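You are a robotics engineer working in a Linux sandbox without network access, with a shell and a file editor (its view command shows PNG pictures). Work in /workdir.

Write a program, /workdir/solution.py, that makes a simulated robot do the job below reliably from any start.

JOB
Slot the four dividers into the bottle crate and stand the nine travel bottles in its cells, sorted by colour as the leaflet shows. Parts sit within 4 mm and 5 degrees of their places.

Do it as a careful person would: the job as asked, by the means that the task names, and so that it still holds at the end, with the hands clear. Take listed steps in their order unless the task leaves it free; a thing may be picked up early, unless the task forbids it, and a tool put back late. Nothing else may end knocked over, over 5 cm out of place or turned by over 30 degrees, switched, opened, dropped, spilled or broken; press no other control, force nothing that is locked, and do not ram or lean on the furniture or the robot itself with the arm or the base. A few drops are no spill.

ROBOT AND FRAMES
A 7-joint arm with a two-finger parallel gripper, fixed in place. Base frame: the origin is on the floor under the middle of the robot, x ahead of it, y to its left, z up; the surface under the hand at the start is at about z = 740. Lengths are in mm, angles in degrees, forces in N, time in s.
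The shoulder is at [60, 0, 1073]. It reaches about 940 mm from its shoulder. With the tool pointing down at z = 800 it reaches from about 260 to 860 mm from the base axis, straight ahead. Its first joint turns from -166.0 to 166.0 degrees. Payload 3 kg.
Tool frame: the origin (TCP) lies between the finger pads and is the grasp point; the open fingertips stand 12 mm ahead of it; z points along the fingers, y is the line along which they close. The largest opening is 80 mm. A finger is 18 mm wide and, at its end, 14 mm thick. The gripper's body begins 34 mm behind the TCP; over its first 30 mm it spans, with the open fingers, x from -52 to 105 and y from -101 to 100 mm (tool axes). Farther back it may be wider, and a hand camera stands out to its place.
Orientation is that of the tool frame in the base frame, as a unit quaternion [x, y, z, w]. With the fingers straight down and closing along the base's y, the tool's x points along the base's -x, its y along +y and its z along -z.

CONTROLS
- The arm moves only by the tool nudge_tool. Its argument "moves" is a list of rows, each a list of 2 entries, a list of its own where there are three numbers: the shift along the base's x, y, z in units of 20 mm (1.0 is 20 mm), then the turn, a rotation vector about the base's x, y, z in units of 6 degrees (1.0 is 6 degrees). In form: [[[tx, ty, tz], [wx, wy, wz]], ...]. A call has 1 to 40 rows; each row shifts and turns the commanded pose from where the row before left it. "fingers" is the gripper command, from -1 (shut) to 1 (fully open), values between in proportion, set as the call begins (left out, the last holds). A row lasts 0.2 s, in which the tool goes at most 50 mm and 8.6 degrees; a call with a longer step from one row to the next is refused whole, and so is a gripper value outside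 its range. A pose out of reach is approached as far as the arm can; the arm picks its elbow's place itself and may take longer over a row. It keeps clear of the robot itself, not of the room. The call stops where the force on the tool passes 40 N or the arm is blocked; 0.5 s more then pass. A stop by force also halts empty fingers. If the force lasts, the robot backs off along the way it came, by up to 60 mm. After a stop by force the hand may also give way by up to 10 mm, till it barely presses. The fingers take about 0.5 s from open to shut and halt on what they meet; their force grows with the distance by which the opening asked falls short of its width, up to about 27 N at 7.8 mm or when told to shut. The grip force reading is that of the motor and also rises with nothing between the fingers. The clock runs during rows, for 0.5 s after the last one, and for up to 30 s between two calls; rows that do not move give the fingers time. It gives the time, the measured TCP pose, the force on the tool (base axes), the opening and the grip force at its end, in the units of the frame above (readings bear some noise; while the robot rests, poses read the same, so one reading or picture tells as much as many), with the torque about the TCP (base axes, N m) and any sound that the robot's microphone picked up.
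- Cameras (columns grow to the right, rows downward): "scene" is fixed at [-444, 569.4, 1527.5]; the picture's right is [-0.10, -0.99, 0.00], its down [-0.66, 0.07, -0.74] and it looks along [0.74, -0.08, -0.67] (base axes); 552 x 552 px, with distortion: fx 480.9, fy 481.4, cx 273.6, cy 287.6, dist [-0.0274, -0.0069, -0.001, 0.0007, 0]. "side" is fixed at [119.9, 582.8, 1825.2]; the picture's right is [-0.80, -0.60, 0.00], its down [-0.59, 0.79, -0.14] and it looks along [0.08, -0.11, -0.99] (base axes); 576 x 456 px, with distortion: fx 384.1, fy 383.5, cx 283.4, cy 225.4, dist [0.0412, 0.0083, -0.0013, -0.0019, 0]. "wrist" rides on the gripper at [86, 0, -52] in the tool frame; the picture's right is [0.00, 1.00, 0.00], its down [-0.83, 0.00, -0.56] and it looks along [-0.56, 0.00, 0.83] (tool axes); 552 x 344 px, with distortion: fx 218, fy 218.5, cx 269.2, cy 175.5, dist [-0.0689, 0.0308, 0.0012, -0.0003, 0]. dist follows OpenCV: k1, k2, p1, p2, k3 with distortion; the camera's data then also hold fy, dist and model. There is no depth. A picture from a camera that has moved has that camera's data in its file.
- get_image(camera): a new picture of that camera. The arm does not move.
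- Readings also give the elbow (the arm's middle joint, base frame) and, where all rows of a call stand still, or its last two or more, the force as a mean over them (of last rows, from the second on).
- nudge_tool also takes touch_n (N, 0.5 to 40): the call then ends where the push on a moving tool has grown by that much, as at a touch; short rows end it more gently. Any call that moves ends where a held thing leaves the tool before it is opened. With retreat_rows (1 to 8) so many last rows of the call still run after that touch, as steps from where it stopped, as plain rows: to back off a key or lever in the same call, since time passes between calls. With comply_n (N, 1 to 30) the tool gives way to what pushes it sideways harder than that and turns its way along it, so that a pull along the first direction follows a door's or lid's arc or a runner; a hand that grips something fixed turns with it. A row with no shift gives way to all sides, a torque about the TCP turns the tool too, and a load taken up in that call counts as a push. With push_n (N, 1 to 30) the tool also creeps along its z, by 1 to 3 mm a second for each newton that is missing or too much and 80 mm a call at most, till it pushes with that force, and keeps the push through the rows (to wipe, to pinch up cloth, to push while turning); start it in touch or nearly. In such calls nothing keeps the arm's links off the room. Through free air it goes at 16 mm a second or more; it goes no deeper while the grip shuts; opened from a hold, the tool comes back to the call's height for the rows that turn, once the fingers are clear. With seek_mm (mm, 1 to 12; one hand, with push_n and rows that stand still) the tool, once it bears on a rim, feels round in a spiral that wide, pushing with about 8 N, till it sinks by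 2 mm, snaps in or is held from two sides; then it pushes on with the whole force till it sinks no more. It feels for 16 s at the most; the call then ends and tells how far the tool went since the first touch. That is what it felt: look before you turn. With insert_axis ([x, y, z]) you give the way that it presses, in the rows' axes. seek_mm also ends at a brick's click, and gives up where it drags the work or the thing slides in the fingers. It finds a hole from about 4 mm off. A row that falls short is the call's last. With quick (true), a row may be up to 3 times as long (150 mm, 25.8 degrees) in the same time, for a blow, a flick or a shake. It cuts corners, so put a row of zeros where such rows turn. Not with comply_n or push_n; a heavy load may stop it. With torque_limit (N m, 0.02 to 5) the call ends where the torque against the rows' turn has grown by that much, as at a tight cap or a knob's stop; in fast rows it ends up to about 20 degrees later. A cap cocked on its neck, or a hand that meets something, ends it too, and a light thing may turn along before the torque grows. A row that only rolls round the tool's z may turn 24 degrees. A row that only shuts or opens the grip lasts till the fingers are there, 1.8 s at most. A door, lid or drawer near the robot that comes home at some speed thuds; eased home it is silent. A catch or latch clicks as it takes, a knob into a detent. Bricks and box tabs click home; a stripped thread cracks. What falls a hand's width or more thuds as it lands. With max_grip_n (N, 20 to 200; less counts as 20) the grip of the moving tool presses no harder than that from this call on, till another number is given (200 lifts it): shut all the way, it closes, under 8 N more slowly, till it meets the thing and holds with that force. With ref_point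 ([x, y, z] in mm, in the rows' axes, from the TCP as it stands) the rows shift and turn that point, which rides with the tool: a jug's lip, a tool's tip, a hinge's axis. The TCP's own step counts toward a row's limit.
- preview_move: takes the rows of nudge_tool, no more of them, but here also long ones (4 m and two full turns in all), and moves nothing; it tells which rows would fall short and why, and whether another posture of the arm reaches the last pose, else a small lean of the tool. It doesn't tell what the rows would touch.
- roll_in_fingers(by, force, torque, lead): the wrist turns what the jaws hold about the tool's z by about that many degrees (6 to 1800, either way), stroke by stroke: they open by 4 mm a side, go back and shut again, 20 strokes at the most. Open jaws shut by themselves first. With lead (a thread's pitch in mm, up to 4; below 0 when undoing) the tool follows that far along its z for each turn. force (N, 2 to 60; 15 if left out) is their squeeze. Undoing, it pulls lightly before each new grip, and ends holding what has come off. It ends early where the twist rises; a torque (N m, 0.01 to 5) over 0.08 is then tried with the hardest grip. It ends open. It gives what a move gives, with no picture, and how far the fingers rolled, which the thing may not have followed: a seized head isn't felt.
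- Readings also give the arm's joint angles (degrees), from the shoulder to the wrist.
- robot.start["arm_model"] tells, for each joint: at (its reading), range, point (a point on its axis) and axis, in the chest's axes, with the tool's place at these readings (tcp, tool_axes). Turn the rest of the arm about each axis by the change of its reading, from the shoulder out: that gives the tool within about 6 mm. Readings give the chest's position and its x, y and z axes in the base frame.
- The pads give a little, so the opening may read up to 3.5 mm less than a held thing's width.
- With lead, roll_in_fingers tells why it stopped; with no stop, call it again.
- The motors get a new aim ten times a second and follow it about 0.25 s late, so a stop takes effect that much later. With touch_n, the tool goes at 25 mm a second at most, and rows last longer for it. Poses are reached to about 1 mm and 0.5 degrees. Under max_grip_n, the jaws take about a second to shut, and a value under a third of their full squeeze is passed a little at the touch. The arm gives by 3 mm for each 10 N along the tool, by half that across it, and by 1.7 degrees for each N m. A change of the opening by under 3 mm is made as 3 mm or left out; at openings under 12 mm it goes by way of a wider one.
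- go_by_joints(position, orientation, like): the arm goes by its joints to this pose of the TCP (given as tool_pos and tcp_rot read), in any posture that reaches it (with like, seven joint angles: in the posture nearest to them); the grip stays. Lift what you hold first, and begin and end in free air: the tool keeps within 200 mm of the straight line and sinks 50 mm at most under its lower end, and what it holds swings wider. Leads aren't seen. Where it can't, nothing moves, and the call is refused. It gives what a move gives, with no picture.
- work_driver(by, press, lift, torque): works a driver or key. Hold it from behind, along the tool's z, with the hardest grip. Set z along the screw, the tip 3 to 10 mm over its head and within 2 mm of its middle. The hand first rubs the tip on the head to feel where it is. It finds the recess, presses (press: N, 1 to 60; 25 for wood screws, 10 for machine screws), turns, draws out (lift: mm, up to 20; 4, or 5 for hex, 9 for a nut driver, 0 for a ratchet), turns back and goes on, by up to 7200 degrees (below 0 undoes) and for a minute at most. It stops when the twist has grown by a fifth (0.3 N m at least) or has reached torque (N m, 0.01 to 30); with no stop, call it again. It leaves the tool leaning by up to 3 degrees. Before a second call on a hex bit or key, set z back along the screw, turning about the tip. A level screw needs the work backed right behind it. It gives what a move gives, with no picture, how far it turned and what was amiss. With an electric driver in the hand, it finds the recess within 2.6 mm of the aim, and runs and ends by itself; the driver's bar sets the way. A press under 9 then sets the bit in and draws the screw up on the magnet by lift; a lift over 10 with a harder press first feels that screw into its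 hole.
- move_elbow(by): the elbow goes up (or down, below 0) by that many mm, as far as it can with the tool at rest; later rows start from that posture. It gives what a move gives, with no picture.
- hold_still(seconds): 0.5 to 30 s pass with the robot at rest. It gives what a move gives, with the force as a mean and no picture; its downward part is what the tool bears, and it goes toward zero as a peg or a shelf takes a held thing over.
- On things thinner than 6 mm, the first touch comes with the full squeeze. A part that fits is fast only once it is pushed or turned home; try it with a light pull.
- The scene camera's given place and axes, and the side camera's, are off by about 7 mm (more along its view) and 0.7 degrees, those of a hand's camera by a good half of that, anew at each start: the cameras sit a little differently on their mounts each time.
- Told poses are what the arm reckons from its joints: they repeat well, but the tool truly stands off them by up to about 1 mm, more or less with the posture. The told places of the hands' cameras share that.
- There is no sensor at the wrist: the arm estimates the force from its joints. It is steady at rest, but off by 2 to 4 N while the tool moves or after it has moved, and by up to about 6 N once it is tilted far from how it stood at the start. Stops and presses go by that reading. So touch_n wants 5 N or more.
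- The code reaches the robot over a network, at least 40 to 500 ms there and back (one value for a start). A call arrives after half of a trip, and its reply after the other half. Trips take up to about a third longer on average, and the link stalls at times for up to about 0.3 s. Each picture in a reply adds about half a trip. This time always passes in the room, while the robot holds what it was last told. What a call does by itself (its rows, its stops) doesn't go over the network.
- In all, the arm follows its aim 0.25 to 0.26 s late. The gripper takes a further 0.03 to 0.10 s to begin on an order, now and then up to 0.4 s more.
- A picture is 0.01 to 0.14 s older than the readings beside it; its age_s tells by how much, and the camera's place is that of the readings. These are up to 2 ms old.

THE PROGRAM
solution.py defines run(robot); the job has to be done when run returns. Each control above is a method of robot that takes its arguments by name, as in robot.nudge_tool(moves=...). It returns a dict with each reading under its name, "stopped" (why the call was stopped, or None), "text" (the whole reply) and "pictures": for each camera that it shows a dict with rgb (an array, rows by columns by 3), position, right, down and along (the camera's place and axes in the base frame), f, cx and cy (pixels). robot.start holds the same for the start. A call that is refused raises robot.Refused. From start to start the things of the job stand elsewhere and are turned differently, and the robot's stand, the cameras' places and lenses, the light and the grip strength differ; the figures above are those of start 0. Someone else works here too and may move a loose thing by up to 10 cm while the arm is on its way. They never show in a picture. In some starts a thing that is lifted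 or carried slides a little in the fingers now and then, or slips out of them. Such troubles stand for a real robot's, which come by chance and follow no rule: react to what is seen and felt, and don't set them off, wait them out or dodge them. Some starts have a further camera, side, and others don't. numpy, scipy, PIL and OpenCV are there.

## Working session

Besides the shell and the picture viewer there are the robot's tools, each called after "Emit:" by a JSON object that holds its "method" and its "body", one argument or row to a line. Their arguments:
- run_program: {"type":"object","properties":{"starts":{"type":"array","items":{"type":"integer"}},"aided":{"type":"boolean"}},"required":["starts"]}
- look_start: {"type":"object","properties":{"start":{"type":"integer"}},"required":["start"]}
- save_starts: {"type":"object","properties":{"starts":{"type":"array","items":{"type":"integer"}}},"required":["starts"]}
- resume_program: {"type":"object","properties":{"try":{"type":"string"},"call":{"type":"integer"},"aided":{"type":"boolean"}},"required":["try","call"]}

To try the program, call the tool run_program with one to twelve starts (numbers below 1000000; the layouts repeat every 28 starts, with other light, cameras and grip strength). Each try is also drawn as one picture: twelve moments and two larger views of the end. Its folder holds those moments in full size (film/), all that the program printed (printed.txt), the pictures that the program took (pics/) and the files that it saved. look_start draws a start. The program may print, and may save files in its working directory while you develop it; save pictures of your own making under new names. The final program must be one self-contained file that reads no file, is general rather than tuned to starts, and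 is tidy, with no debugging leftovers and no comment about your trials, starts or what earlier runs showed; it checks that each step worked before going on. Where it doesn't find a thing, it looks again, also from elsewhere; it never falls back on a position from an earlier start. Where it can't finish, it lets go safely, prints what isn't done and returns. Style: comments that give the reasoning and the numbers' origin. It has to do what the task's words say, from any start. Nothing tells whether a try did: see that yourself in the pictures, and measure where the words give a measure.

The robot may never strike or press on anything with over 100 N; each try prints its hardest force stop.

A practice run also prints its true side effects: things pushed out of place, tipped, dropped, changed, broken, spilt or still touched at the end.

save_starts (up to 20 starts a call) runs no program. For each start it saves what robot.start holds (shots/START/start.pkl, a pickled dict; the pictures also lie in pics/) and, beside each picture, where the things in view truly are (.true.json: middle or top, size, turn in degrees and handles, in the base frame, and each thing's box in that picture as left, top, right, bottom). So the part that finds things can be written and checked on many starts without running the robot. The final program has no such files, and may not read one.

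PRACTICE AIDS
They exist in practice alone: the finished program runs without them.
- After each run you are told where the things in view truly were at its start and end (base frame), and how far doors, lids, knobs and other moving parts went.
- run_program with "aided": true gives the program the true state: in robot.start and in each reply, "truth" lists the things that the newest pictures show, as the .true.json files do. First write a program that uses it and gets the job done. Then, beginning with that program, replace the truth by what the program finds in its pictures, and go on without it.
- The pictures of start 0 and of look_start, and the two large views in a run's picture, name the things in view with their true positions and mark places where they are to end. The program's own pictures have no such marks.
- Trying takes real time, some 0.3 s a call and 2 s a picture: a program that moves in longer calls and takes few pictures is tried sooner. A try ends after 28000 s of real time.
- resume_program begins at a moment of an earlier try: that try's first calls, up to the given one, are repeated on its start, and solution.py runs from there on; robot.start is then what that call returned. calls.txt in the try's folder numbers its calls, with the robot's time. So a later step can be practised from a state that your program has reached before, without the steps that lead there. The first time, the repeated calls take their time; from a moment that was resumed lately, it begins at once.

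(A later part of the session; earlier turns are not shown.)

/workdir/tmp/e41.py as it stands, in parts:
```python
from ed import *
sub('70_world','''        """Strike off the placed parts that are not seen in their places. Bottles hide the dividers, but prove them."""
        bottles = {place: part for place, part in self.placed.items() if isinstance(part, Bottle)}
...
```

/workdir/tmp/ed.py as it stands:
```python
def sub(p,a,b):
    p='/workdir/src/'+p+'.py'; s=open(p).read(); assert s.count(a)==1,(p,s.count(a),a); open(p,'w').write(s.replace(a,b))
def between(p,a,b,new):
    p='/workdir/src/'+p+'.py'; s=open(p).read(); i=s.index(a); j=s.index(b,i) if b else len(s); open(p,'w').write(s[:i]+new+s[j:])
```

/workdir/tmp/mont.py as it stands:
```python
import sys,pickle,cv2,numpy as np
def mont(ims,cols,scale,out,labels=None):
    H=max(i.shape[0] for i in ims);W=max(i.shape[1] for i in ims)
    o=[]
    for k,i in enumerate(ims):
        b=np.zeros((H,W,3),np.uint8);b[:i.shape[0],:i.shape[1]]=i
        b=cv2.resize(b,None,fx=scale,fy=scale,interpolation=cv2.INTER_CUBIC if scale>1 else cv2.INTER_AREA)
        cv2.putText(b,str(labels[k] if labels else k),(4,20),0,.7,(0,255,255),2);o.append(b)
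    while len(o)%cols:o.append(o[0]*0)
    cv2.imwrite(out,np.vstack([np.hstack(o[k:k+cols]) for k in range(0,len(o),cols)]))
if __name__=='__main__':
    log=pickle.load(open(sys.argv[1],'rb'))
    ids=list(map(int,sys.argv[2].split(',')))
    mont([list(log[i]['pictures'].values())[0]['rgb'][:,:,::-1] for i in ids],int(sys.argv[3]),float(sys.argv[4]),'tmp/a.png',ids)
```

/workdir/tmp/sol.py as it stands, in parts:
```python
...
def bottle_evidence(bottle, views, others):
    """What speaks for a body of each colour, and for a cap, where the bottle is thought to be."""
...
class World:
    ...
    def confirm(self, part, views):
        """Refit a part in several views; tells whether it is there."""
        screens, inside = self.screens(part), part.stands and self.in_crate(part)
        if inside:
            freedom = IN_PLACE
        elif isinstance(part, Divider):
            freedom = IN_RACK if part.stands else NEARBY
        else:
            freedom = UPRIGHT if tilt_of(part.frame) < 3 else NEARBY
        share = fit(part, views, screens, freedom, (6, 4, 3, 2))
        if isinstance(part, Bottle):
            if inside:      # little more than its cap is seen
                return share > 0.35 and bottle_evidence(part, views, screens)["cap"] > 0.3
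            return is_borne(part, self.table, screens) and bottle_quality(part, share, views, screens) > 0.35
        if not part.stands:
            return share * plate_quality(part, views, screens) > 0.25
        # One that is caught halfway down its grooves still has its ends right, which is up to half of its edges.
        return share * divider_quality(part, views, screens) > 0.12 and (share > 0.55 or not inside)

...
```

```bash
cd /workdir/tmp && python3 - <<'EOF'
from ed import *
sub('70_world','return share > 0.35 and bottle_evidence(part, views, screens)["cap"] > 0.3','return share * bottle_evidence(part, views, screens)["cap"] > 0.35')
EOF
grep -n "held" harness.py | head -20; grep -h " held " ../runs/032_start485/trace.txt | head -50; python3 sm.py 032
```

```text
43:             table=j.world.table and (j.world.table.outline.corners,j.world.table.height),held=j.world.held and (type(j.world.held).__name__,j.world.held.kind,j.world.held.frame)),open('v%03d.pkl'%v.n,'wb'))
48:        t=m.part.frame@m.grip.frame; u=m.goal.frame@m.grip.held
60:    def lb(j): S['quiet']=True; S['h0']=j.world.grip.held
62:        S['quiet']=False; d=j.world.grip.held; d=G['inverse'](d)@S['h0']
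63:        log('   held v%d'%r.n,'%.2f/%d'%(max(S['shares']),len(S['shares'])),'d',np.r_[d[:3,3],G['rotation_vector'](d)].round(1),err(j.world.held)); S['shares']=[]
64:    wrapm(Scout,'look_at_held',lb,la); S['shares']=[]
91:            part=j.world.held; N['n']+=1
93:                f=N['rng'].choice(cfg['f']); j.scout.rise(); a=j.arm.joints; b=j.arm.model.solve(j.planner.room().over(goal.frame@j.world.grip.held),slack=5)
 207  228 c125    held v34 0.99/2 d [0.6 0.4 7.2 0.1 1.6 0.2] long@[ 265.3  505.7 1038.3] tilt1.6 err[ 0.9 -0.   3.4] yaw-0.3 ttilt2
 219  239 c129    held v35 0.98/1 d [-0.  -0.3  0.2  0.  -0.  -0. ] long@[264.7 507.2 834.2] tilt0.2 err[0.4 0.1 4.2] yaw-0.1 ttilt0
 221  240 c131    held v36 0.99/1 d [0.2 0.2 0.2 0.  0.  0. ] long@[264.5 507.  833.5] tilt0.2 err[0.3 0.4 3.5] yaw-0.2 ttilt0
 224  243 c133    held v37 0.95/1 d [-0.3  0.3  0.1 -0.  -0.  -0.1] long@[263.9 506.9 787.5] tilt0.4 err[0.8 0.8 3.4] yaw-0.1 ttilt0
 245  282 c156    held v43 0.96/1 d [ 0.1 -0.1 -0.2 -0.   0.   0.2] long@[ 236.3  478.4 1046.6] tilt0.0 err[ 0.8  0.2 -1.4] yaw-0.1 ttilt0
 253  293 c160    held v44 0.98/1 d [ 0.6 -0.1 -0.1  0.   0.   0. ] long@[236.  478.5 833.8] tilt0.0 err[ 1.   0.3 -1.2] yaw-0.4 ttilt0
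 255  296 c162    held v45 0.94/1 d [-0.4  0.1 -0.1 -0.  -0.   0. ] long@[235.7 478.5 783.1] tilt0.1 err[ 2.  -0.2 -0.9] yaw-0.3 ttilt0
 274  334 c185    held v51 0.89/1 d [ 0.8  1.   0.2 -0.  -0.   0.2] short@[ 270.   471.3 1045.6] tilt0.3 err[ 0.3  1.6 -1.4] yaw-0.2 ttilt0
 282  344 c189    held v52 0.93/1 d [-0.2  0.1 -0.1 -0.   0.  -0. ] short@[271.4 472.1 858.6] tilt0.3 err[ 0.3  1.2 -1.4] yaw0.1 ttilt0
 283  345 c191    held v53 0.98/1 d [ 0.2  0.1 -0.1 -0.  -0.  -0.1] short@[272.2 470.9 859.3] tilt0.5 err[ 0.1  1.2 -0.7] yaw-0.1 ttilt1
 285  346 c193    held v54 0.97/1 d [-0.2  0.1 -0.1 -0.  -0.   0. ] short@[271.5 470.9 858.5] tilt0.3 err[ 0.3  1.  -0.5] yaw-0.0 ttilt0
 287  348 c195    held v55 1.00/1 d [ 0.1 -0.  -0.1 -0.  -0.  -0. ] short@[272.1 471.1 858.7] tilt0.2 err[ 0.2  1.4 -1.3] yaw0.0 ttilt0
 290  352 c197    held v56 1.00/1 d [ 0.5 -0.   0.1  0.  -0.   0.1] short@[272.3 471.1 783.4] tilt0.2 err[ 0.3  1.3 -0.6] yaw-0.1 ttilt0
 310  391 c220    held v62 0.92/1 d [ 0.5  1.4  0.2 -0.  -0.   0.2] short@[ 227.5  515.1 1046.2] tilt0.2 err[ 0.5  1.1 -0.8] yaw0.0 ttilt0
 317  401 c224    held v63 0.92/1 d [ 0.4 -0.8 -0.2 -0.   0.  -0.1] short@[227.9 514.3 858.8] tilt0.2 err[ 0.2  1.7 -1.2] yaw0.2 ttilt0
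 319  403 c226    held v64 0.97/1 d [-0.3  0.8 -0.1 -0.   0.   0.1] short@[229.1 514.9 858.2] tilt0.2 err[ 0.   1.3 -0.8] yaw0.1 ttilt0
 321  404 c228    held v65 0.95/1 d [ 0.2 -0.2  0.1  0.  -0.  -0. ] short@[227.8 513.7 858.9] tilt0.1 err[ 0.3  0.7 -1.1] yaw-0.4 ttilt0
 322  405 c230    held v66 0.91/1 d [ 0.  -0.7 -0.1 -0.  -0.  -0. ] short@[228.7 514.6 859. ] tilt0.3 err[ 0.9  1.3 -1. ] yaw0.1 ttilt0
 325  409 c232    held v67 0.98/1 d [-0.4  0.7  0.1  0.  -0.   0.1] short@[229.4 514.8 783. ] tilt0.4 err[ 0.1  1.  -1. ] yaw-0.0 ttilt0
 342  445 c255    held v73 0.84/1 d [ 0.2  0.1 -0.1 -0.2  0.1  0.4] pink@[ 236.   563.  1014.9] tilt0.3 err[ 1.4 -0.  -1.1] yaw0.3 ttilt0
 347  453 c259    held v74 0.85/2 d [-0.   0.   0.1 -0.1  0.  -0.1] pink@[235.8 563.9 890.6] tilt0.3 err[ 1.5  0.2 -1.4] yaw-0.1 ttilt1
 363  487 c279    held v79 0.90/1 d [ 0.5  0.1 -0.  -0.1  0.  -0.6] pink@[ 179.9  507.3 1014.2] tilt0.2 err[ 1.7 -0.2 -0.8] yaw1.4 ttilt0
 368  495 c283    held v80 0.86/1 d [ 0.1  0.2 -0.1  0.1  0.1  0.5] pink@[179.2 507.5 889.7] tilt0.3 err[ 0.9  0.3 -1.3] yaw1.2 ttilt0
 386  534 c304    held v85 0.89/1 d [-0.   0.9  0.1 -0.1  0.  -0.3] pink@[ 205.7  535.7 1013.8] tilt0.3 err[-1.4 -0.4 -1.2] yaw-0.5 ttilt0
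 390  541 c308    held v86 0.88/43 d [-6.3  0.2 -6.7 -0.1  7.3  0.1] pink@[207.7 536.3 897.9] tilt7.2 err[-1.1 -0.   6. ] yaw-0.4 ttilt0
 392  544 c310    held v87 0.84/1 d [-0.3 -0.1 -0.  -0.  -0.   0.4] pink@[206.8 536.3 889.6] tilt0.1 err[-1.8  0.   5.6] yaw-0.5 ttilt7
 394  545 c312    held v88 0.84/1 d [ 0.1  0.   0.  -0.  -0.   0.1] pink@[207.1 536.7 889.3] tilt0.1 err[-1.2 -0.1  5.3] yaw-0.7 ttilt7
 395  547 c315    held v89 0.85/2 d [ 0.2  0.   0.  -0.  -0.   0.2] pink@[207.  535.3 890.4] tilt0.4 err[-1.6  0.2  6.4] yaw-1.2 ttilt8
 397  548 c317    held v90 0.82/2 d [ 0.4  0.1  0.  -0.  -0.   0.4] pink@[207.1 535.7 889.5] tilt0.5 err[-1.8 -0.8  6.5] yaw-1.5 ttilt8
 399  550 c320    held v91 0.85/8 d [-0.5  0.  -0.  -0.  -0.   0. ] pink@[209.2 534.7 889.8] tilt0.2 err[-1.1 -0.1  5.7] yaw-1.1 ttilt7
 400  552 c322    held v92 0.86/28 d [ 0.1  0.1  0.  -0.  -0.   0.6] pink@[209.2 535.6 889.4] tilt0.3 err[-1.1 -0.1  5.4] yaw-1.7 ttilt7
 403  554 c325    held v93 0.82/2 d [ 0.6 -0.3  0.   0.  -0.  -0.2] pink@[204.5 537.5 890.7] tilt0.1 err[-1.4 -0.7  5.7] yaw-1.3 ttilt7
 404  556 c327    held v94 0.85/2 d [-0.7  0.  -0.  -0.  -0.  -0.1] pink@[205.4 538.5 889.2] tilt0.2 err[-0.8 -0.1  6.2] yaw-1.7 ttilt7
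 406  558 c330    held v95 0.87/1 d [ 0.3 -0.2  0.   0.  -0.   0.1] pink@[209.  537.1 890.6] tilt0.4 err[-1.4  0.1  5.6] yaw-1.4 ttilt7
 407  559 c332    held v96 0.84/1 d [-0.1  0.3 -0.  -0.  -0.   0. ] pink@[209.4 538.2 889.9] tilt0.1 err[-1.3  0.5  5.9] yaw-1.3 ttilt7
 409  561 c335    held v97 0.83/1 d [ 0.2 -0.1  0.  -0.  -0.   0. ] pink@[205.3 534.3 890. ] tilt0.4 err[-1.4  0.3  6. ] yaw-2.3 ttilt7
 410  563 c337    held v98 0.86/1 d [ 0.2 -0.   0.  -0.  -0.  -0.2] pink@[205.4 534.7 889.2] tilt0.2 err[-1.6 -0.6  6.2] yaw-1.2 ttilt7
 440  588 c351    held v104 0.91/43 d [ 1.3  0.1 -7.9  0.3 -6.9 -0.8] pink@[ 208.6  538.  1029.5] tilt7.0 err[-1.5  0.9 20.6] yaw-0.2 ttilt10
 445  597 c355    held v105 0.85/1 d [-0.2 -0.2 -0.   0.   0.  -0.3] pink@[207.8 536.6 889.9] tilt0.1 err[-1.2  1.  19.9] yaw0.0 ttilt3
 447  600 c357    held v106 0.80/8 d [-0.2 -0.1 -0.   0.   0.  -0.2] pink@[207.6 537.2 836. ] tilt0.2 err[-1.1  1.9 20. ] yaw0.2 ttilt2
 450  603 c360    held v107 0.85/1 d [-0.1  0.2 -0.  -0.   0.  -0.5] pink@[207.3 536.1 890.1] tilt0.3 err[-1.4  1.8 20.1] yaw0.1 ttilt3
 453  607 c362    held v108 0.93/52 d [-14.7  -0.1   9.8  -0.    8.    0.3] pink@[214.4 543.7 826. ] tilt7.9 err[-1.7 12.  11.7] yaw-0.2 ttilt1
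 458  611 c365    held v109 0.89/70 d [18.3  0.2 15.   0.2 -7.4 -0.1] pink@[201.4 526.1 875.3] tilt7.4 err[-1.2 -0.1 -2.7] yaw0.1 ttilt9
 460  615 c367    held v110 0.82/1 d [ 0.3  0.1  0.1  0.  -0.  -0.1] pink@[209.2 533.6 891.1] tilt0.1 err[-0.9 -0.2 -1.9] yaw0.4 ttilt2
 474  645 c387    held v115 0.90/1 d [ 0.5  1.1 -0.3 -0.   0.1 -1.6] pink@[ 205.7  536.3 1013.6] tilt0.1 err[-1.8  0.1 -1.4] yaw1.6 ttilt0
 480  652 c391    held v116 0.89/43 d [-6.2 -0.3 -7.2  0.1  7.4  0.6] pink@[207.3 535.8 897.8] tilt7.3 err[-1.  -0.8  6.8] yaw1.0 ttilt0
 482  655 c393    held v117 0.80/2 d [ 0.7  0.4  0.  -0.1 -0.   0.7] pink@[206.2 535.5 889.9] tilt0.2 err[-1.6 -0.9  5.9] yaw0.5 ttilt7
 483  656 c395    held v118 0.84/1 d [-0.  -0.1 -0.  -0.  -0.   0.7] pink@[206.8 536.2 889.9] tilt0.2 err[-1.  -0.8  5.9] yaw-0.2 ttilt7
 485  659 c398    held v119 0.81/8 d [-0.4 -0.  -0.  -0.  -0.   0.7] pink@[207.5 536.4 890.2] tilt0.3 err[-1.3 -0.8  6.2] yaw-0.9 ttilt8
 486  660 c400    held v120 0.85/1 d [ 0.  -0.3 -0.   0.  -0.   0.2] pink@[207.7 537.  890. ] tilt0.4 err[-1.6 -0.2  6. ] yaw-1.2 ttilt8
032_start476 <v20 o91> l1 l-1 ! 
     c99[the long divider met something on its way down.] !!go 
     c113[SLIP.] <v51 o91long82> l_E(t81) ! l-1(t89) s1 s-1 p1 p-1 p0 
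     c327!! stopped in row 3: the held thing left the tool [] 
     c327[SLIP.] <v116 o91> p0 t1 t-1 
     c420!! stopped in row 5: the held thing left the tool [] 
     c420[SLIP.] <v146 o91t92o95> t-1 slid(c465 -1,6,r0,0) t_(t91) t*(t90) 
     c502[a teal bottle GONE.] <v174 o92o95t91> t*(t90) t0x o1 
     c600!! stopped in row 3: the held thing left the tool [] 
     c600[SLIP.] <v203 o91o95> o1 o_(t91) o*(t90) o-1 slid(c718 -2,8,r1,0) o*(t95) o0x END 754s | off 1.1 yaw 1.8
032_start479 <v14 p91o45> o*(t44) p*(t90) l1 l-1 s1 s-1 p1 p-1 p0 t1 t-1 t0x o1 o-1 o0x END 452s | off 1.4 yaw 1.5
032_start483 <v20 p91t91> t~(t90) ! <v37 p91t90> t~(t90) ! <v54 p90t92> t*(t91) l1 l-1 s1 s-1 p1 p-1 p_(t90) p*(t93) p0 t1 t-1 t0x o1 o-1 o0x END 645s | off 2.4 yaw 2.0
032_start485 <v17 t91> o* t_(t90) t*(t92) l1 slid(c125 1,7,r2,0) ! l-1 s1 s-1 p1 p-1 p0 slid(c308 -6,-7,r7,0) ! ! ! ! ! ! 
     c338[the pink bottle did not go down into its place.] <v104> slid(c351 1,-8,r-7,-1) ! ! slid(c362 -15,10,r8,0) slid(c365 18,15,r-7,-0) p0 slid(c391 -6,-7,r7,1) ! ! ! ! ! ! 
     c423[the pink bottle did not go down into its place.] <v135> slid(c436 4,12,r-8,-1) t1 t-1 t0x 
     c505!! stopped in row 6: the held thing left the tool [] 
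     c505[SLIP.] <v177> t0x o1 o-1 o0x 
     c638!! stopped in row 6: the held thing left the tool [] 
     c638[SLIP.] <v209 o94> o_(t94) o*(t90) o0x END 793s | off 1.5 yaw 1.7
032_start487 <v17> l1 l-1 s1 s-1 p1 p-1 p0 t1 t-1 t0x o1 o-1 o0x END 448s | off 1.8 yaw 1.7
032_start492 <v20 p91t91o91o43> t_(t91) t_(t90) o*(t42) t_(t90) t*(t90) l1 l-1 s1 s-1 p1 p-1 p_(t90) p*(t92) p0 t1 t-1 t0x o1 o-1 o_(t90) o*(t90) o0x END 687s | off 1.5 yaw 2.5
032_start494 <v17 p90t91> p_(t90) t_(t91) l1 l-1 s1 s-1 ! p1 p-1 p*(t91) ! p0 t1 t-1 t*(t90) t0x o1 o-1 o0x END 584s | off 2.2 yaw 2.1
032_start501 <v17 p91t88> t_(t87) t_(t91) t*(t91) l1 l-1 s1 s-1 p1 !!go 
     c255[SLIP.] <v87 p91> p1 
     c283[a pink bottle GONE.] <v100 p91> p1 
     c315[a pink bottle GONE.] <v114 p91> p1 
     c345[the pink bottle GONE.] <v127 p91> p1 
     c373[a pink bottle GONE.] <v140 p91> p1 
     c401[a pink bottle GONE.] <v153 p91> p1 
     c430[a pink bottle GONE.] <v166 p91> p1 
     c458[the pink bottle GONE.] <v179 p91> p1 
     c486[a pink bottle GONE.] <v192 p91> p1 
     c514[a pink bottle GONE.] <v205 p91> p1 
     c546[a pink bottle GONE.] <v219 p91> p1 
     c576[the pink bottle GONE.] <v232 p91> p1 
     c605[a pink bottle GONE.] <v245 p91> p1 
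     c634[the pink bottle GONE.] <v258 p91> p1 
     c662[a pink bottle GONE.] <v271 p91> p1 
     c690[a pink bottle GONE.] <v284 p91> p1 
     c719[the pink bottle GONE.] <v297 p91> p1 
     c748[a pink bottle GONE.] <v310 p91> p1 
     c776[a pink bottle GONE.] <v323 p91> p1 
     c804[a pink bottle GONE.] <v336 p91> p1 
     c832[a pink bottle GONE.] <v349 p91> p1 
     c861[a pink bottle GONE.] <v362 p91> p1 
     c889[a pink bottle GONE.] <v375 p91> p1 
     c918[a pink bottle GONE.] <v388 p91> p1 
     c946[the pink bottle GONE.] <v401 p91> p1 
     c975[the pink bottle GONE.] <v414 p91> p1 
     c1003[a pink bottle GONE.] <v427 p91> p1 
     c1032[a pink bottle GONE.] <v440 p91> p1 
     c1061[the pink bottle GONE.] <v453 p91> p1 
     c1089[a pink bottle GONE.] <v466 p91> p1 
     c1117[a pink bottle GONE.] <v479 p91> p1 
     c1146[a pink bottle GONE.] <v492 p91> p1 
     c1175[the pink bottle GONE.] <v505 p91> p1 
     c1203[a pink bottle GONE.] <v518 p91> p1 
     c1231[a pink bottle GONE.] <v531 p91> p1 
     c1259[a pink bottle GONE.] <v544 p91> p1 
     c1288[a pink bottle GONE.] <v557 p91> p1 
     c1316[the pink bottle GONE.] <v570 p91> p1 
     c1344[a pink bottle GONE.] <v583 p91> p1 
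     c1373[a pink bottle GONE.] <v596 p91> p1 
     c1404[a pink bottle GONE.] <v610 p91> p1 
     c1433[a pink bottle GONE.] <v623 p91> p1 
     c1462[the pink bottle GONE.] <v636 p91> p1x 
     c1491[a pink bottle GONE.] <v649 p91> p1x 
     c1523[the pink bottle GONE.] <v663 p91> p1x 
     c1552[a pink bottle GONE.] <v676 p91> p1x 
     c1580[a pink bottle GONE.] <v689 p91> p1 
     c1609[a pink bottle GONE.] <v702 p91> p1 
     c1638[the pink bottle GONE.] <v715 p91> p1 
     c1666[a pink bottle GONE.] <v728 p91> p1 
     c1694[a pink bottle GONE.] <v741 p91> p1 
     c1723[a pink bottle GONE.] <v754 p91> p1 
     c1751[a pink bottle GONE.] 
     c1751[Not in place: pink bottle, pink bottle, pink bottle, teal bottle, teal] END 1914s 
```

```bash
cd /workdir/tmp && python3 - <<'EOF'
import glob,re
n=0
for f in sorted(glob.glob('../runs/0[23]*/trace.txt')):
    prev=''; touched=False
    for l in open(f):
        if ' MOVE ' in l: touched=False
        if '! nudge' in l: touched=True
        m=re.search(r' held v(\d+) (\S+)/(\d+) d \[(.*?)\] (\w+)@.* (err.*)',l)
        if not m: continue
        n+=1
        v=[float(x) for x in m[4].split()]
        if int(m[3])>1 and (max(map(abs,v[:3]))>3 or max(map(abs,v[3:]))>3):
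            print(f.split('/')[-2],'v'+m[1],m[2],m[3],m[5],'T' if touched else '-',v,m[6])
print(n)
EOF
```

```text
020_start290 v107 0.95 2 short - [0.0, -0.6, 4.3, -0.0, -1.7, 0.1] err[ 0.9 -0.1  1.7] yaw-0.3 ttilt0
020_start290 v127 1.00 3 short T [2.3, 0.1, 4.1, -0.0, 7.1, 0.1] err[-1.6  0.  -0.4] yaw0.3 ttilt8
020_start291 v88 0.88 76 long - [-8.7, -0.4, 23.0, 0.0, 7.9, -0.0] err[-17.2   0.2 -12.5] yaw-0.1 ttilt16
020_start291 v89 0.90 20 long - [9.9, -0.1, -1.6, 0.0, 0.7, -0.0] err[ -7.    1.1 -15.4] yaw-0.1 ttilt8
020_start291 v90 0.79 8 long - [3.2, 0.2, -0.1, -0.0, 0.0, 0.0] err[ -3.5   0.6 -16.3] yaw0.1 ttilt8
020_start291 v94 0.91 43 long T [-13.5, 0.2, -9.0, 0.0, 0.5, -0.0] err[-10.3  -0.   -4.2] yaw0.2 ttilt8
022_start317 v133 0.85 2 teal - [-0.5, -0.6, 0.1, 0.2, -0.0, -4.5] err[ 1.4 -0.7 -0.3] yaw-0.0 ttilt0
022_start321 v53 0.89 8 pink - [-0.3, -0.3, 3.6, 0.2, 0.0, -1.1] err[ 0.4 -0.5 -1.8] yaw-0.2 ttilt1
022_start321 v90 0.92 58 orange - [0.7, 0.3, 26.2, 0.4, 0.6, -0.2] err[ 1.   0.8 -1.8] yaw0.2 ttilt0
022_start321 v102 0.87 55 orange - [-0.2, -0.5, 8.9, 0.0, -0.0, -2.5] err[ 0.3  0.6 -1.1] yaw0.3 ttilt0
022_start323 v102 0.90 15 pink - [1.5, 0.8, 6.8, -0.2, 0.4, -0.2] err[-1.3 -0.6 -0.7] yaw0.3 ttilt0
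023_start328 v92 0.78 76 teal - [0.2, 0.3, 6.2, -0.5, 0.9, 0.2] err[-0.4  0.5 -0.9] yaw-0.3 ttilt1
023_start328 v105 0.88 62 orange - [-1.9, -0.1, 18.9, -0.2, 0.6, 0.4] err[ 1.2 -0.4 -1.5] yaw-0.2 ttilt1
023_start328 v117 0.76 76 orange - [1.2, -0.9, 16.6, 0.2, -0.2, -4.5] err[ 0.2 -1.1  0.4] yaw-2.1 ttilt0
023_start330 v86 0.95 2 pink - [-1.1, 0.7, 4.0, 0.2, 0.1, 1.1] err[-1.   0.2  0.1] yaw-1.1 ttilt0
023_start330 v160 0.89 55 teal - [-1.4, 0.9, 13.9, -0.2, 0.5, 4.6] err[-0.8  0.1 -0.3] yaw0.1 ttilt0
023_start332 v90 0.87 57 orange - [-3.3, 0.8, 13.7, -0.7, 1.2, 0.6] err[ 0.2  0.2 -2.9] yaw-1.0 ttilt1
023_start334 v79 0.89 20 pink - [2.4, -0.2, 5.1, 0.0, 0.6, 0.3] err[ 0.   1.3 -0.2] yaw-1.0 ttilt0
025_start353 v69 0.94 2 pink - [-1.8, 0.8, 3.5, -0.1, 0.3, -1.1] err[ 1.1  0.2 -1.1] yaw0.7 ttilt0
025_start356 v63 0.96 5 short - [0.9, -1.2, 13.7, -0.1, -1.3, 0.0] err[-1.2 -1.8  5.7] yaw0.2 ttilt0
025_start356 v127 0.95 8 short T [-4.3, -0.9, 2.1, -0.0, 1.0, -0.0] err[ 0.6 -0.8 -1.2] yaw0.2 ttilt0
025_start357 v128 0.87 72 orange - [-0.7, -0.7, 22.8, -0.3, 0.7, -1.4] err[ 0.4 -1.  -0.9] yaw1.6 ttilt1
028_start441 v35 1.00 5 long - [-1.2, 0.6, 6.8, 0.0, -0.4, -0.1] err[ 2.3  1.5 -7. ] yaw-0.3 ttilt0
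032_start476 v148 0.85 55 teal - [-1.4, 1.2, 6.5, -0.4, 0.5, 0.2] err[ 1.   1.5 -1.6] yaw-0.3 ttilt0
032_start476 v205 0.90 7 orange - [1.3, 0.6, 3.4, 0.2, 0.1, 1.0] err[ 0.4 -1.   0.4] yaw-0.9 ttilt0
032_start476 v221 0.87 31 orange - [-2.2, 0.7, 7.9, 0.0, 0.8, 0.5] err[-0.1  0.6 -0.3] yaw-0.7 ttilt0
032_start485 v34 0.99 2 long - [0.6, 0.4, 7.2, 0.1, 1.6, 0.2] err[ 0.9 -0.   3.4] yaw-0.3 ttilt2
032_start485 v86 0.88 43 pink - [-6.3, 0.2, -6.7, -0.1, 7.3, 0.1] err[-1.1 -0.   6. ] yaw-0.4 ttilt0
032_start485 v104 0.91 43 pink T [1.3, 0.1, -7.9, 0.3, -6.9, -0.8] err[-1.5  0.9 20.6] yaw-0.2 ttilt10
032_start485 v108 0.93 52 pink T [-14.7, -0.1, 9.8, -0.0, 8.0, 0.3] err[-1.7 12.  11.7] yaw-0.2 ttilt1
032_start485 v109 0.89 70 pink T [18.3, 0.2, 15.0, 0.2, -7.4, -0.1] err[-1.2 -0.1 -2.7] yaw0.1 ttilt9
032_start485 v116 0.89 43 pink - [-6.2, -0.3, -7.2, 0.1, 7.4, 0.6] err[-1.  -0.8  6.8] yaw1.0 ttilt0
032_start485 v135 0.90 55 pink T [3.8, 0.3, 11.5, 0.4, -8.1, -1.0] err[-1.3  1.  -1.7] yaw0.0 ttilt8
032_start485 v141 0.83 55 teal - [-3.3, -0.4, 2.1, 0.3, 1.4, -0.3] err[ 2.7 -0.7 -3. ] yaw0.6 ttilt0
1661
```

```bash
cd /workdir && cat src/50_arm.py && cat src/10_geom.py
```

```text
# ---------------------------------------------------------------------------- the arm

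class Kinematics:
    """The arm's joints as the robot describes them, to plan for reach and for room round the links."""

    WRIST_BACK = 207.0      # from the TCP back along the tool to the level of the wrist's joints
    LINK_RADIUS = 65.0
    SLACK = 5.0             # degrees and mm that a plan keeps in hand for later corrections
    STRETCHED = 38.0        # the elbow is straight at 27 degrees, where the arm loses control of its reach

    def __init__(self, start):
        model = start["arm_model"]
        chest = pose(start["chest position"], np.transpose(start["chest axes"]))
        self.rest = np.array(model["at"])
        self.points = apply(chest, model["point"])
        self.axes = unit(np.array(model["axis"]) @ chest[:3, :3].T)
        self.tool = chest @ pose(model["tcp"], np.transpose(model["tool_axes"]))
        self.shoulder = self.points[0]
        self.low, self.high = (np.array(model["range"]) + [10, -10]).T
        self.low[3], self.high[3] = self.STRETCHED, self.high[3] + 3

    def chain(self, joints):
        """The tool's pose, and each joint's point and axis."""
        turns = np.tile(np.eye(4), (len(joints), 1, 1))
        turns[:, :3, :3] = Rotation.from_rotvec(self.axes * (joints - self.rest)[:, None], degrees=True).as_matrix()
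        turns[:, :3, 3] = self.points - np.einsum("nij,nj->ni", turns[:, :3, :3], self.points)
        frames = np.array(list(itertools.accumulate(turns, np.matmul)))
        points = np.einsum("nij,nj->ni", frames[:, :3, :3], self.points) + frames[:, :3, 3]
        return frames[-1] @ self.tool, points, np.einsum("nij,nj->ni", frames[:, :3, :3], self.axes)

    def solve(self, target, joints=None, slack=0.0):
        """Joint angles for a tool pose with the elbow up, near the given ones; None if out of reach.

        The joints stay well off their limits, or by `slack` degrees less.
        """
        back = target[:3, 3] - self.WRIST_BACK * target[:3, 2] - self.shoulder
        if np.linalg.norm(back) > 820:   # upper arm, forearm and wrist in one line
            return None
        if joints is None:
            azimuth, middle = heading(back), (self.low[6] + self.high[6]) / 2
            roll = middle + wrap(azimuth + 90 - heading(target[:3, 1]) - middle)
            joints = np.array([azimuth, 20, 0, 100, 0, 60, roll])     # the tool points down at half reach
        scale = np.array([1, 1, 1, 4, 4, 4])    # a degree at the wrist is 4 mm at the TCP
        upright_elbow = np.diag([0, 0, 0.01, 0, 0, 0, 0])
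        for _ in range(25):
            tool, points, axes = self.chain(joints)
            error = scale * step_between(tool, target)
            if np.linalg.norm(error) < 0.3:
                return joints
            rates = scale * np.c_[np.radians(np.cross(axes, tool[:3, 3] - points)), axes]
            damped = rates @ rates.T + 0.1 * np.eye(7) + upright_elbow
            step = np.linalg.solve(damped, rates @ error - upright_elbow @ joints)
            joints = np.clip(joints + step / max(1, np.abs(step).max() / 25), self.low - slack, self.high + slack)
        return None

    def arc(self, start, end):
        """The tool's poses as the joints turn evenly from one set of angles to another."""
        return [self.chain(joints)[0] for joints in np.linspace(start, end, int(np.abs(end - start).max() / 8) + 2)]

    def links(self, joints):
        """Centres of balls that hold the forearm and the wrist."""
        _, points, axes = self.chain(joints)
        return np.vstack([np.linspace(points[3], points[4], 6), points[5] + np.outer((-50, 50), axes[5])])

    def strain(self, point):
        """How far a point lies off the ring round the shoulder in which the tool can be turned every way."""
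        return max(0.0, abs(np.linalg.norm((point - self.shoulder)[:2]) - 550) - 170)

    def drawn_in(self, frame, height, radius):
        """The pose raised to a height, its wrist no farther from the shoulder than `radius`."""
        out = (frame[:3, 3] - self.WRIST_BACK * frame[:3, 2] - self.shoulder)[:2]
        wanted = np.clip(np.linalg.norm(out), 300, radius)
        return shift(*(wanted * unit(out) - out), height - frame[2, 3]) @ frame


class Arm:
    """Moves the tool and keeps the last readings."""

    ROW_SHIFT, ROW_TURN, ROWS = 45.0, 8.0, 40    # within a call's limits
    TOUCH = 8.0                                  # twice the error of the force reading

    def __init__(self, robot):
        self.robot, self.model = robot, Kinematics(robot.start)
        self.holding = False
        self.take(robot.start)
        self.aim = self.tool     # rows count from the commanded pose, which no reply tells

    def take(self, reply):
        self.tool = pose(reply["tool_pos"], Rotation.from_quat(reply["tcp_rot"]).as_matrix())
        self.joints = np.array(reply["joint angles"])
        self.opening, self.force = reply["finger_gap"], np.array(reply["wrist_force"])
        self.stopped = reply["stopped"]

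    def finish(self, reply, target):
        """Tells whether the tool has got to the target."""
        self.take(reply)
        distance, angle = gap_between(self.tool, target)
        arrived = not self.stopped and distance < 4 and angle < 2      # four times the arm's usual error
        self.aim = target if arrived else self.tool
        if self.holding and self.opening < 1:
            self.holding = False
            raise Trouble("the part slipped out of the fingers")
        return arrived

    def attempt(self, *targets, pace=1.0, **options):
        """Go in straight lines through the targets; tells whether the tool got there."""
        rows, last = [], self.aim
        for target in targets:
            step = step_between(last, target)
            distance, angle = gap_between(last, target)
            count = int(max(distance / self.ROW_SHIFT, angle / self.ROW_TURN) / pace) + 1
            rows += [[(step[:3] / count / 20).tolist(), (step[3:] / count / 6).tolist()]] * count
            last = target
        for first in range(0, len(rows), self.ROWS):
            reply = self.robot.nudge_tool(moves=rows[first:first + self.ROWS], **options)
            if reply["stopped"]:
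                break
        return self.finish(reply, last)

    def move(self, *targets, **options):
        if not self.attempt(*targets, **options):
            raise Trouble(self.stopped or "the arm fell short")

    def feel(self, *targets):
        """Go slowly and stop at a touch; tells whether the tool got there."""
        return self.attempt(*targets, touch_n=self.TOUCH)

    def settle(self, target):
        """Come to a pose always from the same side, so that the joints' friction leaves the same error."""
        sideways = unit(np.cross(Z, target[:3, 3]))
        self.move(stepped(target, np.r_[3 * sideways + 8 * Z, -1.5 * Z]), target, pace=0.2)

    def travel(self, target):
        """Swing round to a pose in free air. Going by joints keeps the elbow up and the wrist unwound."""
        goal = self.model.solve(target, slack=self.model.SLACK)
        if goal is None:
            raise Trouble("a pose is out of reach")
        legs = int(abs(goal[0] - self.joints[0] + goal[2] - self.joints[2]) / 50) + 1   # a long arc is refused
        for joints in np.linspace(self.joints, goal, legs + 1)[1:]:
            frame = target if np.allclose(joints, goal) else self.model.chain(joints)[0]
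            quaternion = Rotation.from_matrix(frame[:3, :3]).as_quat()
            try:
                reply = self.robot.go_by_joints(position=frame[:3, 3].tolist(), orientation=quaternion.tolist(),
                                                like=joints.tolist())
            except self.robot.Refused:
                self.move(*self.model.arc(self.joints, joints)[1:-1], frame)
                continue
            if not self.finish(reply, frame):
                raise Trouble(self.stopped or "the arm fell short")

    def set_fingers(self, opening):
        self.holding = False
        fingers = float(np.clip(2 * opening / Hand.WIDEST - 1, -1, 1))
        self.take(self.robot.nudge_tool(moves=[[[0, 0, 0], [0, 0, 0]]] * 3, fingers=fingers))

    def grip(self):
        self.set_fingers(0)
        self.holding = self.opening > 1


# ---------------------------------------------------------------------------- poses

X, Y, Z = np.eye(3)
inverse = np.linalg.inv


def pose(position=(0, 0, 0), rotation=None):
    result = np.eye(4)
    result[:3, 3] = position
    if rotation is not None:
        result[:3, :3] = rotation
    return result


def shift(x=0.0, y=0.0, z=0.0):
    return pose((x, y, z))


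def turn(axis, angle):
    return pose(rotation=Rotation.from_rotvec(np.radians(angle) * np.asarray(axis, float)).as_matrix())


def upright(x, y, z, yaw):
    return shift(x, y, z) @ turn(Z, yaw)


def apply(frame, points):
    return np.asarray(points, float) @ frame[:3, :3].T + frame[:3, 3]


def rotation_vector(frame):
    return Rotation.from_matrix(frame[:3, :3]).as_rotvec(degrees=True)


def step_pose(step):
    """The pose for six numbers: a shift and a rotation vector."""
    return pose(step[:3], Rotation.from_rotvec(step[3:], degrees=True).as_matrix())


def step_between(start, end):
    """Shift and rotation vector from one pose to another, in the base's axes."""
    return np.r_[end[:3, 3] - start[:3, 3], rotation_vector(end @ inverse(start))]


def stepped(start, step):
    """The pose that is reached by such a step."""
    return shift(*(start[:3, 3] + step[:3])) @ step_pose(np.r_[0, 0, 0, step[3:]]) @ pose(rotation=start[:3, :3])


def gap_between(start, end):
    """Distance and angle between two poses."""
    step = step_between(start, end)
    return np.linalg.norm(step[:3]), np.linalg.norm(step[3:])


def heading(vector):
    return np.degrees(np.arctan2(vector[1], vector[0]))


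def wrap(angle, period=360.0):
    return (angle + period / 2) % period - period / 2


def tilt_of(frame):
    """Angle between a frame's z and the vertical."""
    return np.degrees(np.arccos(np.clip(frame[2, 2], -1, 1)))


def unit(vectors):
    return vectors / np.maximum(np.linalg.norm(vectors, axis=-1, keepdims=True), 1e-9)


def lattice(*axes):
    """All combinations of the given values, one in each row."""
    return np.stack(np.meshgrid(*axes, indexing="ij"), -1).reshape(-1, len(axes)).astype(float)


def pointing_down(position, yaw, lean=0.0):
    """A tool pose with the fingers down and the camera looking toward the heading `yaw`.

    At a lean of 34 the camera looks straight down; at 0 the fingers do.
    """
    return upright(*position, yaw) @ turn(Y, 180 + lean)
```

```bash
cd /workdir && cat tmp/harness.py && cat tmp/dev.py && cat tmp/inhand.py | head -40
```

```text
"""dev instrumentation: logs to trace.txt, saves views"""
import time,pickle,traceback,numpy as np,cv2,os
np.set_printoptions(precision=2,suppress=True,linewidth=200)
def install(G):
    Job,Arm,World,Scout,Planner=G['Job'],G['Arm'],G['World'],G['Scout'],G['Planner']; S=dict(t0=time.time(),truth=[],n=0,t=0,job=None,views=[],call=0)
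    out=open('trace.txt','w')
    def log(*a): print('%4d %4d c%d'%(time.time()-S['t0'],S['t'],S['call']),*a,file=out,flush=True)
    G['log']=log
    def err(th):
        D=isinstance(th,G['Divider']); name='crate' if isinstance(th,G['Crate']) else getattr(th,'kind',None)
        c=G['apply'](th.frame,(0,0,-35 if D else 27 if name=='crate' else 0))
        T=[t for t in S['truth'] if name and name in t['name']]
        s='%s@%s tilt%.1f'%(name,c.round(1),G['tilt_of'](th.frame))
        if T:
            t=min(T,key=lambda t:np.linalg.norm(c-t['centre']))
            s+=' err%s yaw%.1f ttilt%s'%(((c-t['centre'])@th.frame[:3,:3]).round(1),G['wrap'](G['heading'](th.frame[:3,0])-t['yaw'],180),t['tilt'])
        return s
    class R:
        def __init__(s,r): s.r=r; s.start=r.start; s.Refused=r.Refused
        def __getattr__(s,k):
            f=getattr(s.r,k)
            def g(**kw):
                S['call']+=1
                try: x=f(**kw)
                except s.r.Refused as e: log('   ! refused',k,str(e)[:80],{a:np.round(b,2) for a,b in kw.items() if a!='moves'},S.get('joints')); raise
                S['t']=x.get('t',S['t']); S['joints']=x.get('joint angles')
                if k=='get_image': S['truth']=x.get('truth',[]); S['pic']=x['pictures']['wrist']
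                elif x.get('stopped') or any('reach' in kk or 'sound' in kk for kk in x): log('   !',k,(x.get('stopped') or '').replace('the force on the tool changed by as much as was asked','TOUCH').split(';')[0],[ (kk,x[kk]) for kk in x if 'reach' in kk or 'sound' in kk],x['tool_pos'],x['wrist_force'],x['ft_torque'],x['finger_gap'])
                return x
            return g
    def wrapm(cls,name,before=None,after=None):
        f=getattr(cls,name)
        def g(self,*a,**k):
            if before: before(self,*a,**k)
            r=f(self,*a,**k)
            if after: after(self,r,*a,**k)
            return r
        setattr(cls,name,g)
    def after_look(j,v,*a,**k):
        v.raw=S['pic']['rgb']; v.n=S['n']; S['n']+=1; S['last']=v
        pickle.dump(dict(pic=S['pic'],tool=j.arm.tool,opening=j.arm.opening,truth=S['truth'],lens=j.world.lens.__dict__,
             things=[(type(t).__name__,getattr(t,'kind',None),t.frame) for t in j.world.things()],
             table=j.world.table and (j.world.table.outline.corners,j.world.table.height),held=j.world.held and (type(j.world.held).__name__,j.world.held.kind,j.world.held.frame)),open('v%03d.pkl'%v.n,'wb'))
    wrapm(Scout,'look',after=after_look)
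    wrapm(Scout,'survey',lambda j:log('survey from v%d'%S['n']),lambda j,r:log('surveyed to v%d'%S['n'],dict(+j.world.missing()),np.round(j.azimuths),'table %.1f'%j.world.table.height,'boards',len(j.world.boards),bool(j.world.leaflet),[(p.kind,round(G['tilt_of'](p.frame))) for p in j.world.loose if G['tilt_of'](p.frame)>5]))
    def pm(j,m,place):
        if not m: return log('NOMOVE',place)
        t=m.part.frame@m.grip.frame; u=m.goal.frame@m.grip.held
        log('MOVE',place,m.part.kind,m.part.position.round(),'tilt %d'%G['tilt_of'](m.part.frame),'grip',m.grip.frame[:3,3].round(),'w %d'%m.grip.width,'open %d'%m.opening,'lean %d/%d'%(G['tool_lean'](t),G['tool_lean'](u)),'->',m.goal.place,m.goal.frame[:3,3].round(),'tilt %d'%G['tilt_of'](m.goal.frame),'d%d'%m.goal.drop)
    wrapm(Planner,'choose',after=pm)
    f0=G['fit']
    def fit(th,views,*a,**k):
        b=th.frame; r=f0(th,views,*a,**k)
        if S.get('quiet'): S['shares'].append(r)
        if 0<len(views)<=3 and hasattr(views[-1],'n') and not S.get('quiet'):
            d=G['inverse'](b)@th.frame
            log('   fit v%d'%views[-1].n,'%.2f'%r,'d',np.r_[d[:3,3],G['rotation_vector'](d)].round(1),err(th))
        return r
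    G['fit']=fit
    def lb(j): S['quiet']=True; S['h0']=j.world.grip.held
    def la(j,r):
        S['quiet']=False; d=j.world.grip.held; d=G['inverse'](d)@S['h0']
        log('   held v%d'%r.n,'%.2f/%d'%(max(S['shares']),len(S['shares'])),'d',np.r_[d[:3,3],G['rotation_vector'](d)].round(1),err(j.world.held)); S['shares']=[]
    wrapm(Scout,'look_at_held',lb,la); S['shares']=[]
    wrapm(G['Room'],'shortcut',after=lambda s,r,*a:log('   shortcut',r and len(r)))
    def fin(a,r,reply,target):
        if not r and not reply['stopped']: log('   SHORT',G['gap_between'](a.tool,target),reply['joint angles'],reply['text'][:400].replace('\n',' | '))
    wrapm(Arm,'finish',after=fin)
    wrapm(Arm,'grip',after=lambda a,r:log('   grip',a.opening,a.force))
    wrapm(Arm,'set_fingers',after=lambda a,r,o:None)
    def am(w,r,place,views):
        F=w.crate.place(*place); T=[t for t in S['truth'] if 'travel' in t['name']]; C=[t for t in S['truth'] if 'crate' in t['name']]; e=''
        if T and C:
            t=min(T,key=lambda t:np.linalg.norm(F[:3,3]-t['centre'])); Fc=G['upright'](*C[0]['centre'],C[0]['yaw']+(0 if abs(G['wrap'](C[0]['yaw']-G['heading'](F[:3,0])))<90 else 180))
            p=G['apply'](G['inverse'](Fc),t['centre']); e='true(%.1f,%.1f) yaw %.1f'%(G['wrap'](p[0],61),G['wrap'](p[1],40),G['wrap'](t['yaw']-C[0]['yaw'],180))
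        d=G['inverse'](F)@r; log('   CELL',place,'(%.1f,%.1f) yaw %.1f'%(d[0,3],d[1,3],G['heading'](d[:3,0])),e)
    wrapm(World,'measure',after=am)
    run0=G['run']; pr=print
    def myprint(*a): S['quiet']=False; S['shares']=[]; log('PRINT',*a)
    G['print']=myprint
    def run(robot):
        try: run0(R(robot))
        except BaseException: log(traceback.format_exc()); raise
        log('END')
    G['run']=run
    # practice only: let dividers fall on purpose, to have scenes for the recovery
    if os.path.exists('/workdir/tmp/INJECT'):
        cfg=eval(open('/workdir/tmp/INJECT').read()); carry0=Job.carry; choose0=Planner.choose; N=dict(n=0)
        def carry(j,goal):
            if 'rng' not in N: N['rng']=np.random.default_rng(int(abs(j.world.crate.position[0])*1000))
            part=j.world.held; N['n']+=1
            if isinstance(part,G['Divider']) and N['n'] in cfg['which']:
                f=N['rng'].choice(cfg['f']); j.scout.rise(); a=j.arm.joints; b=j.arm.model.solve(j.planner.room().over(goal.frame@j.world.grip.held),slack=5)
                j.arm.travel(j.arm.model.chain(a+f*(b-a))[0]@G['shift'](z=float(N['rng'].uniform(0,cfg['low'])))); log('PRINT INJECT %.2f'%f)
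                j.arm.set_fingers(20); raise G['Trouble']('injected')
            return carry0(j,goal)
        class Done(BaseException): pass
        Job.STEPS=24
        def choose(p,place):
            if place[0] not in G['DIVIDERS']: raise Done
            return choose0(p,place)
        Job.carry=carry; Planner.choose=choose; work0=Job.work
        def work(j):
            try: work0(j)
            except Done: pass
        Job.work=work
import sys,pickle,glob,time,json
sys.path.insert(0,'/workdir/tmp')
from sol import *
np.set_printoptions(precision=2,suppress=True,linewidth=170)
from mont import mont
def load(f):
    log=pickle.load(open(f,'rb')); lens=Lens(); views=[]; T={}
    for r in log:
        if 'wrist' not in r['pictures']: continue
        q=r['reading']; tool=pose(q['tool_pos'],Rotation.from_quat(q['tcp_rot']).as_matrix())
        h=Hand(tool,q['finger_gap'],False)
        v=View(r['pictures']['wrist'],lens,[h]); v.raw=r['pictures']['wrist']['rgb']; views.append(v)
        for t in r.get('truth',[]): T[(t['name'],tuple(t['centre']))]=t
    return lens,views,list(T.values())
def draw(v,things,scale=2,reach=None):
    im=cv2.resize(v.raw[:,:,::-1],None,fx=scale,fy=scale,interpolation=cv2.INTER_CUBIC)
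    for t in things:
        pts,rates,off,cl,_=match_edges(t,v,things,reach or 2)
        for p,o,c in zip(v.project(pts)[0],off,cl):
            cv2.circle(im,tuple(int(round(x*8)) for x in (p+.5)*scale-.5),8,(0,255,0) if abs(o)<1 and c>.1 else (0,0,255),-1,cv2.LINE_AA,3)
    return im
PAL={'table':(0,120,0),'teal':(255,255,0),'pink':(255,0,255),'orange':(0,140,255),'wood':(0,40,100),'board':(100,160,160),'neutral':(255,255,255)}
def classim(v):
    return np.clip(sum(v.classes[k][...,None]*np.array(c) for k,c in PAL.items()),0,255).astype(np.uint8)
from rw import *
import os
RUNS=('009_start12','010_start12','010_start0','010_start1','010_start2')
def held_views(cls='Bottle',runs=RUNS):
    out=[]
    for run in runs:
        k=0
        for f in sorted(glob.glob('/workdir/runs/%s/v*.pkl'%run)):
            d=pickle.load(open(f,'rb'))
            k=k+1 if d['held'] else 0
            if k in (1,2) and d['held'][0]==cls: out.append(f)
    return out
def true_frame(d,b):
    """truth pose, assuming it hangs upright"""
    t=truth_part(d,b.kind,b.position)
    return t,upright(*t['centre'],t['yaw'])
if __name__=='__main__':
    E={c:[] for c in COLOURS}
    for f in held_views():
        v=view_of(f); d=v.d; b=mk(*d['held']); t,fr=true_frame(d,b)
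        if t['tilt']>1: continue
        b.frame=fr
        sh=fit(b,[v],(),(3,.7,3,.5,2,3),(8,5,3,2),about=d['tool'])
        Rt=d['tool'][:3,:3]
        e=np.r_[(b.position-fr[:3,3])@Rt,(apply(b.frame,(0,0,-66))-apply(fr,(0,0,-66)))@Rt,tilt_of(b.frame),sh]
        E[b.kind].append(e)
        if abs(e[3])>2.5 or abs(e[5])>2.5: print(f[14:],b.kind,round(d['opening']),e)
    for c in E: print(c,len(E[c]),np.mean(E[c],0),np.std(E[c],0))
```

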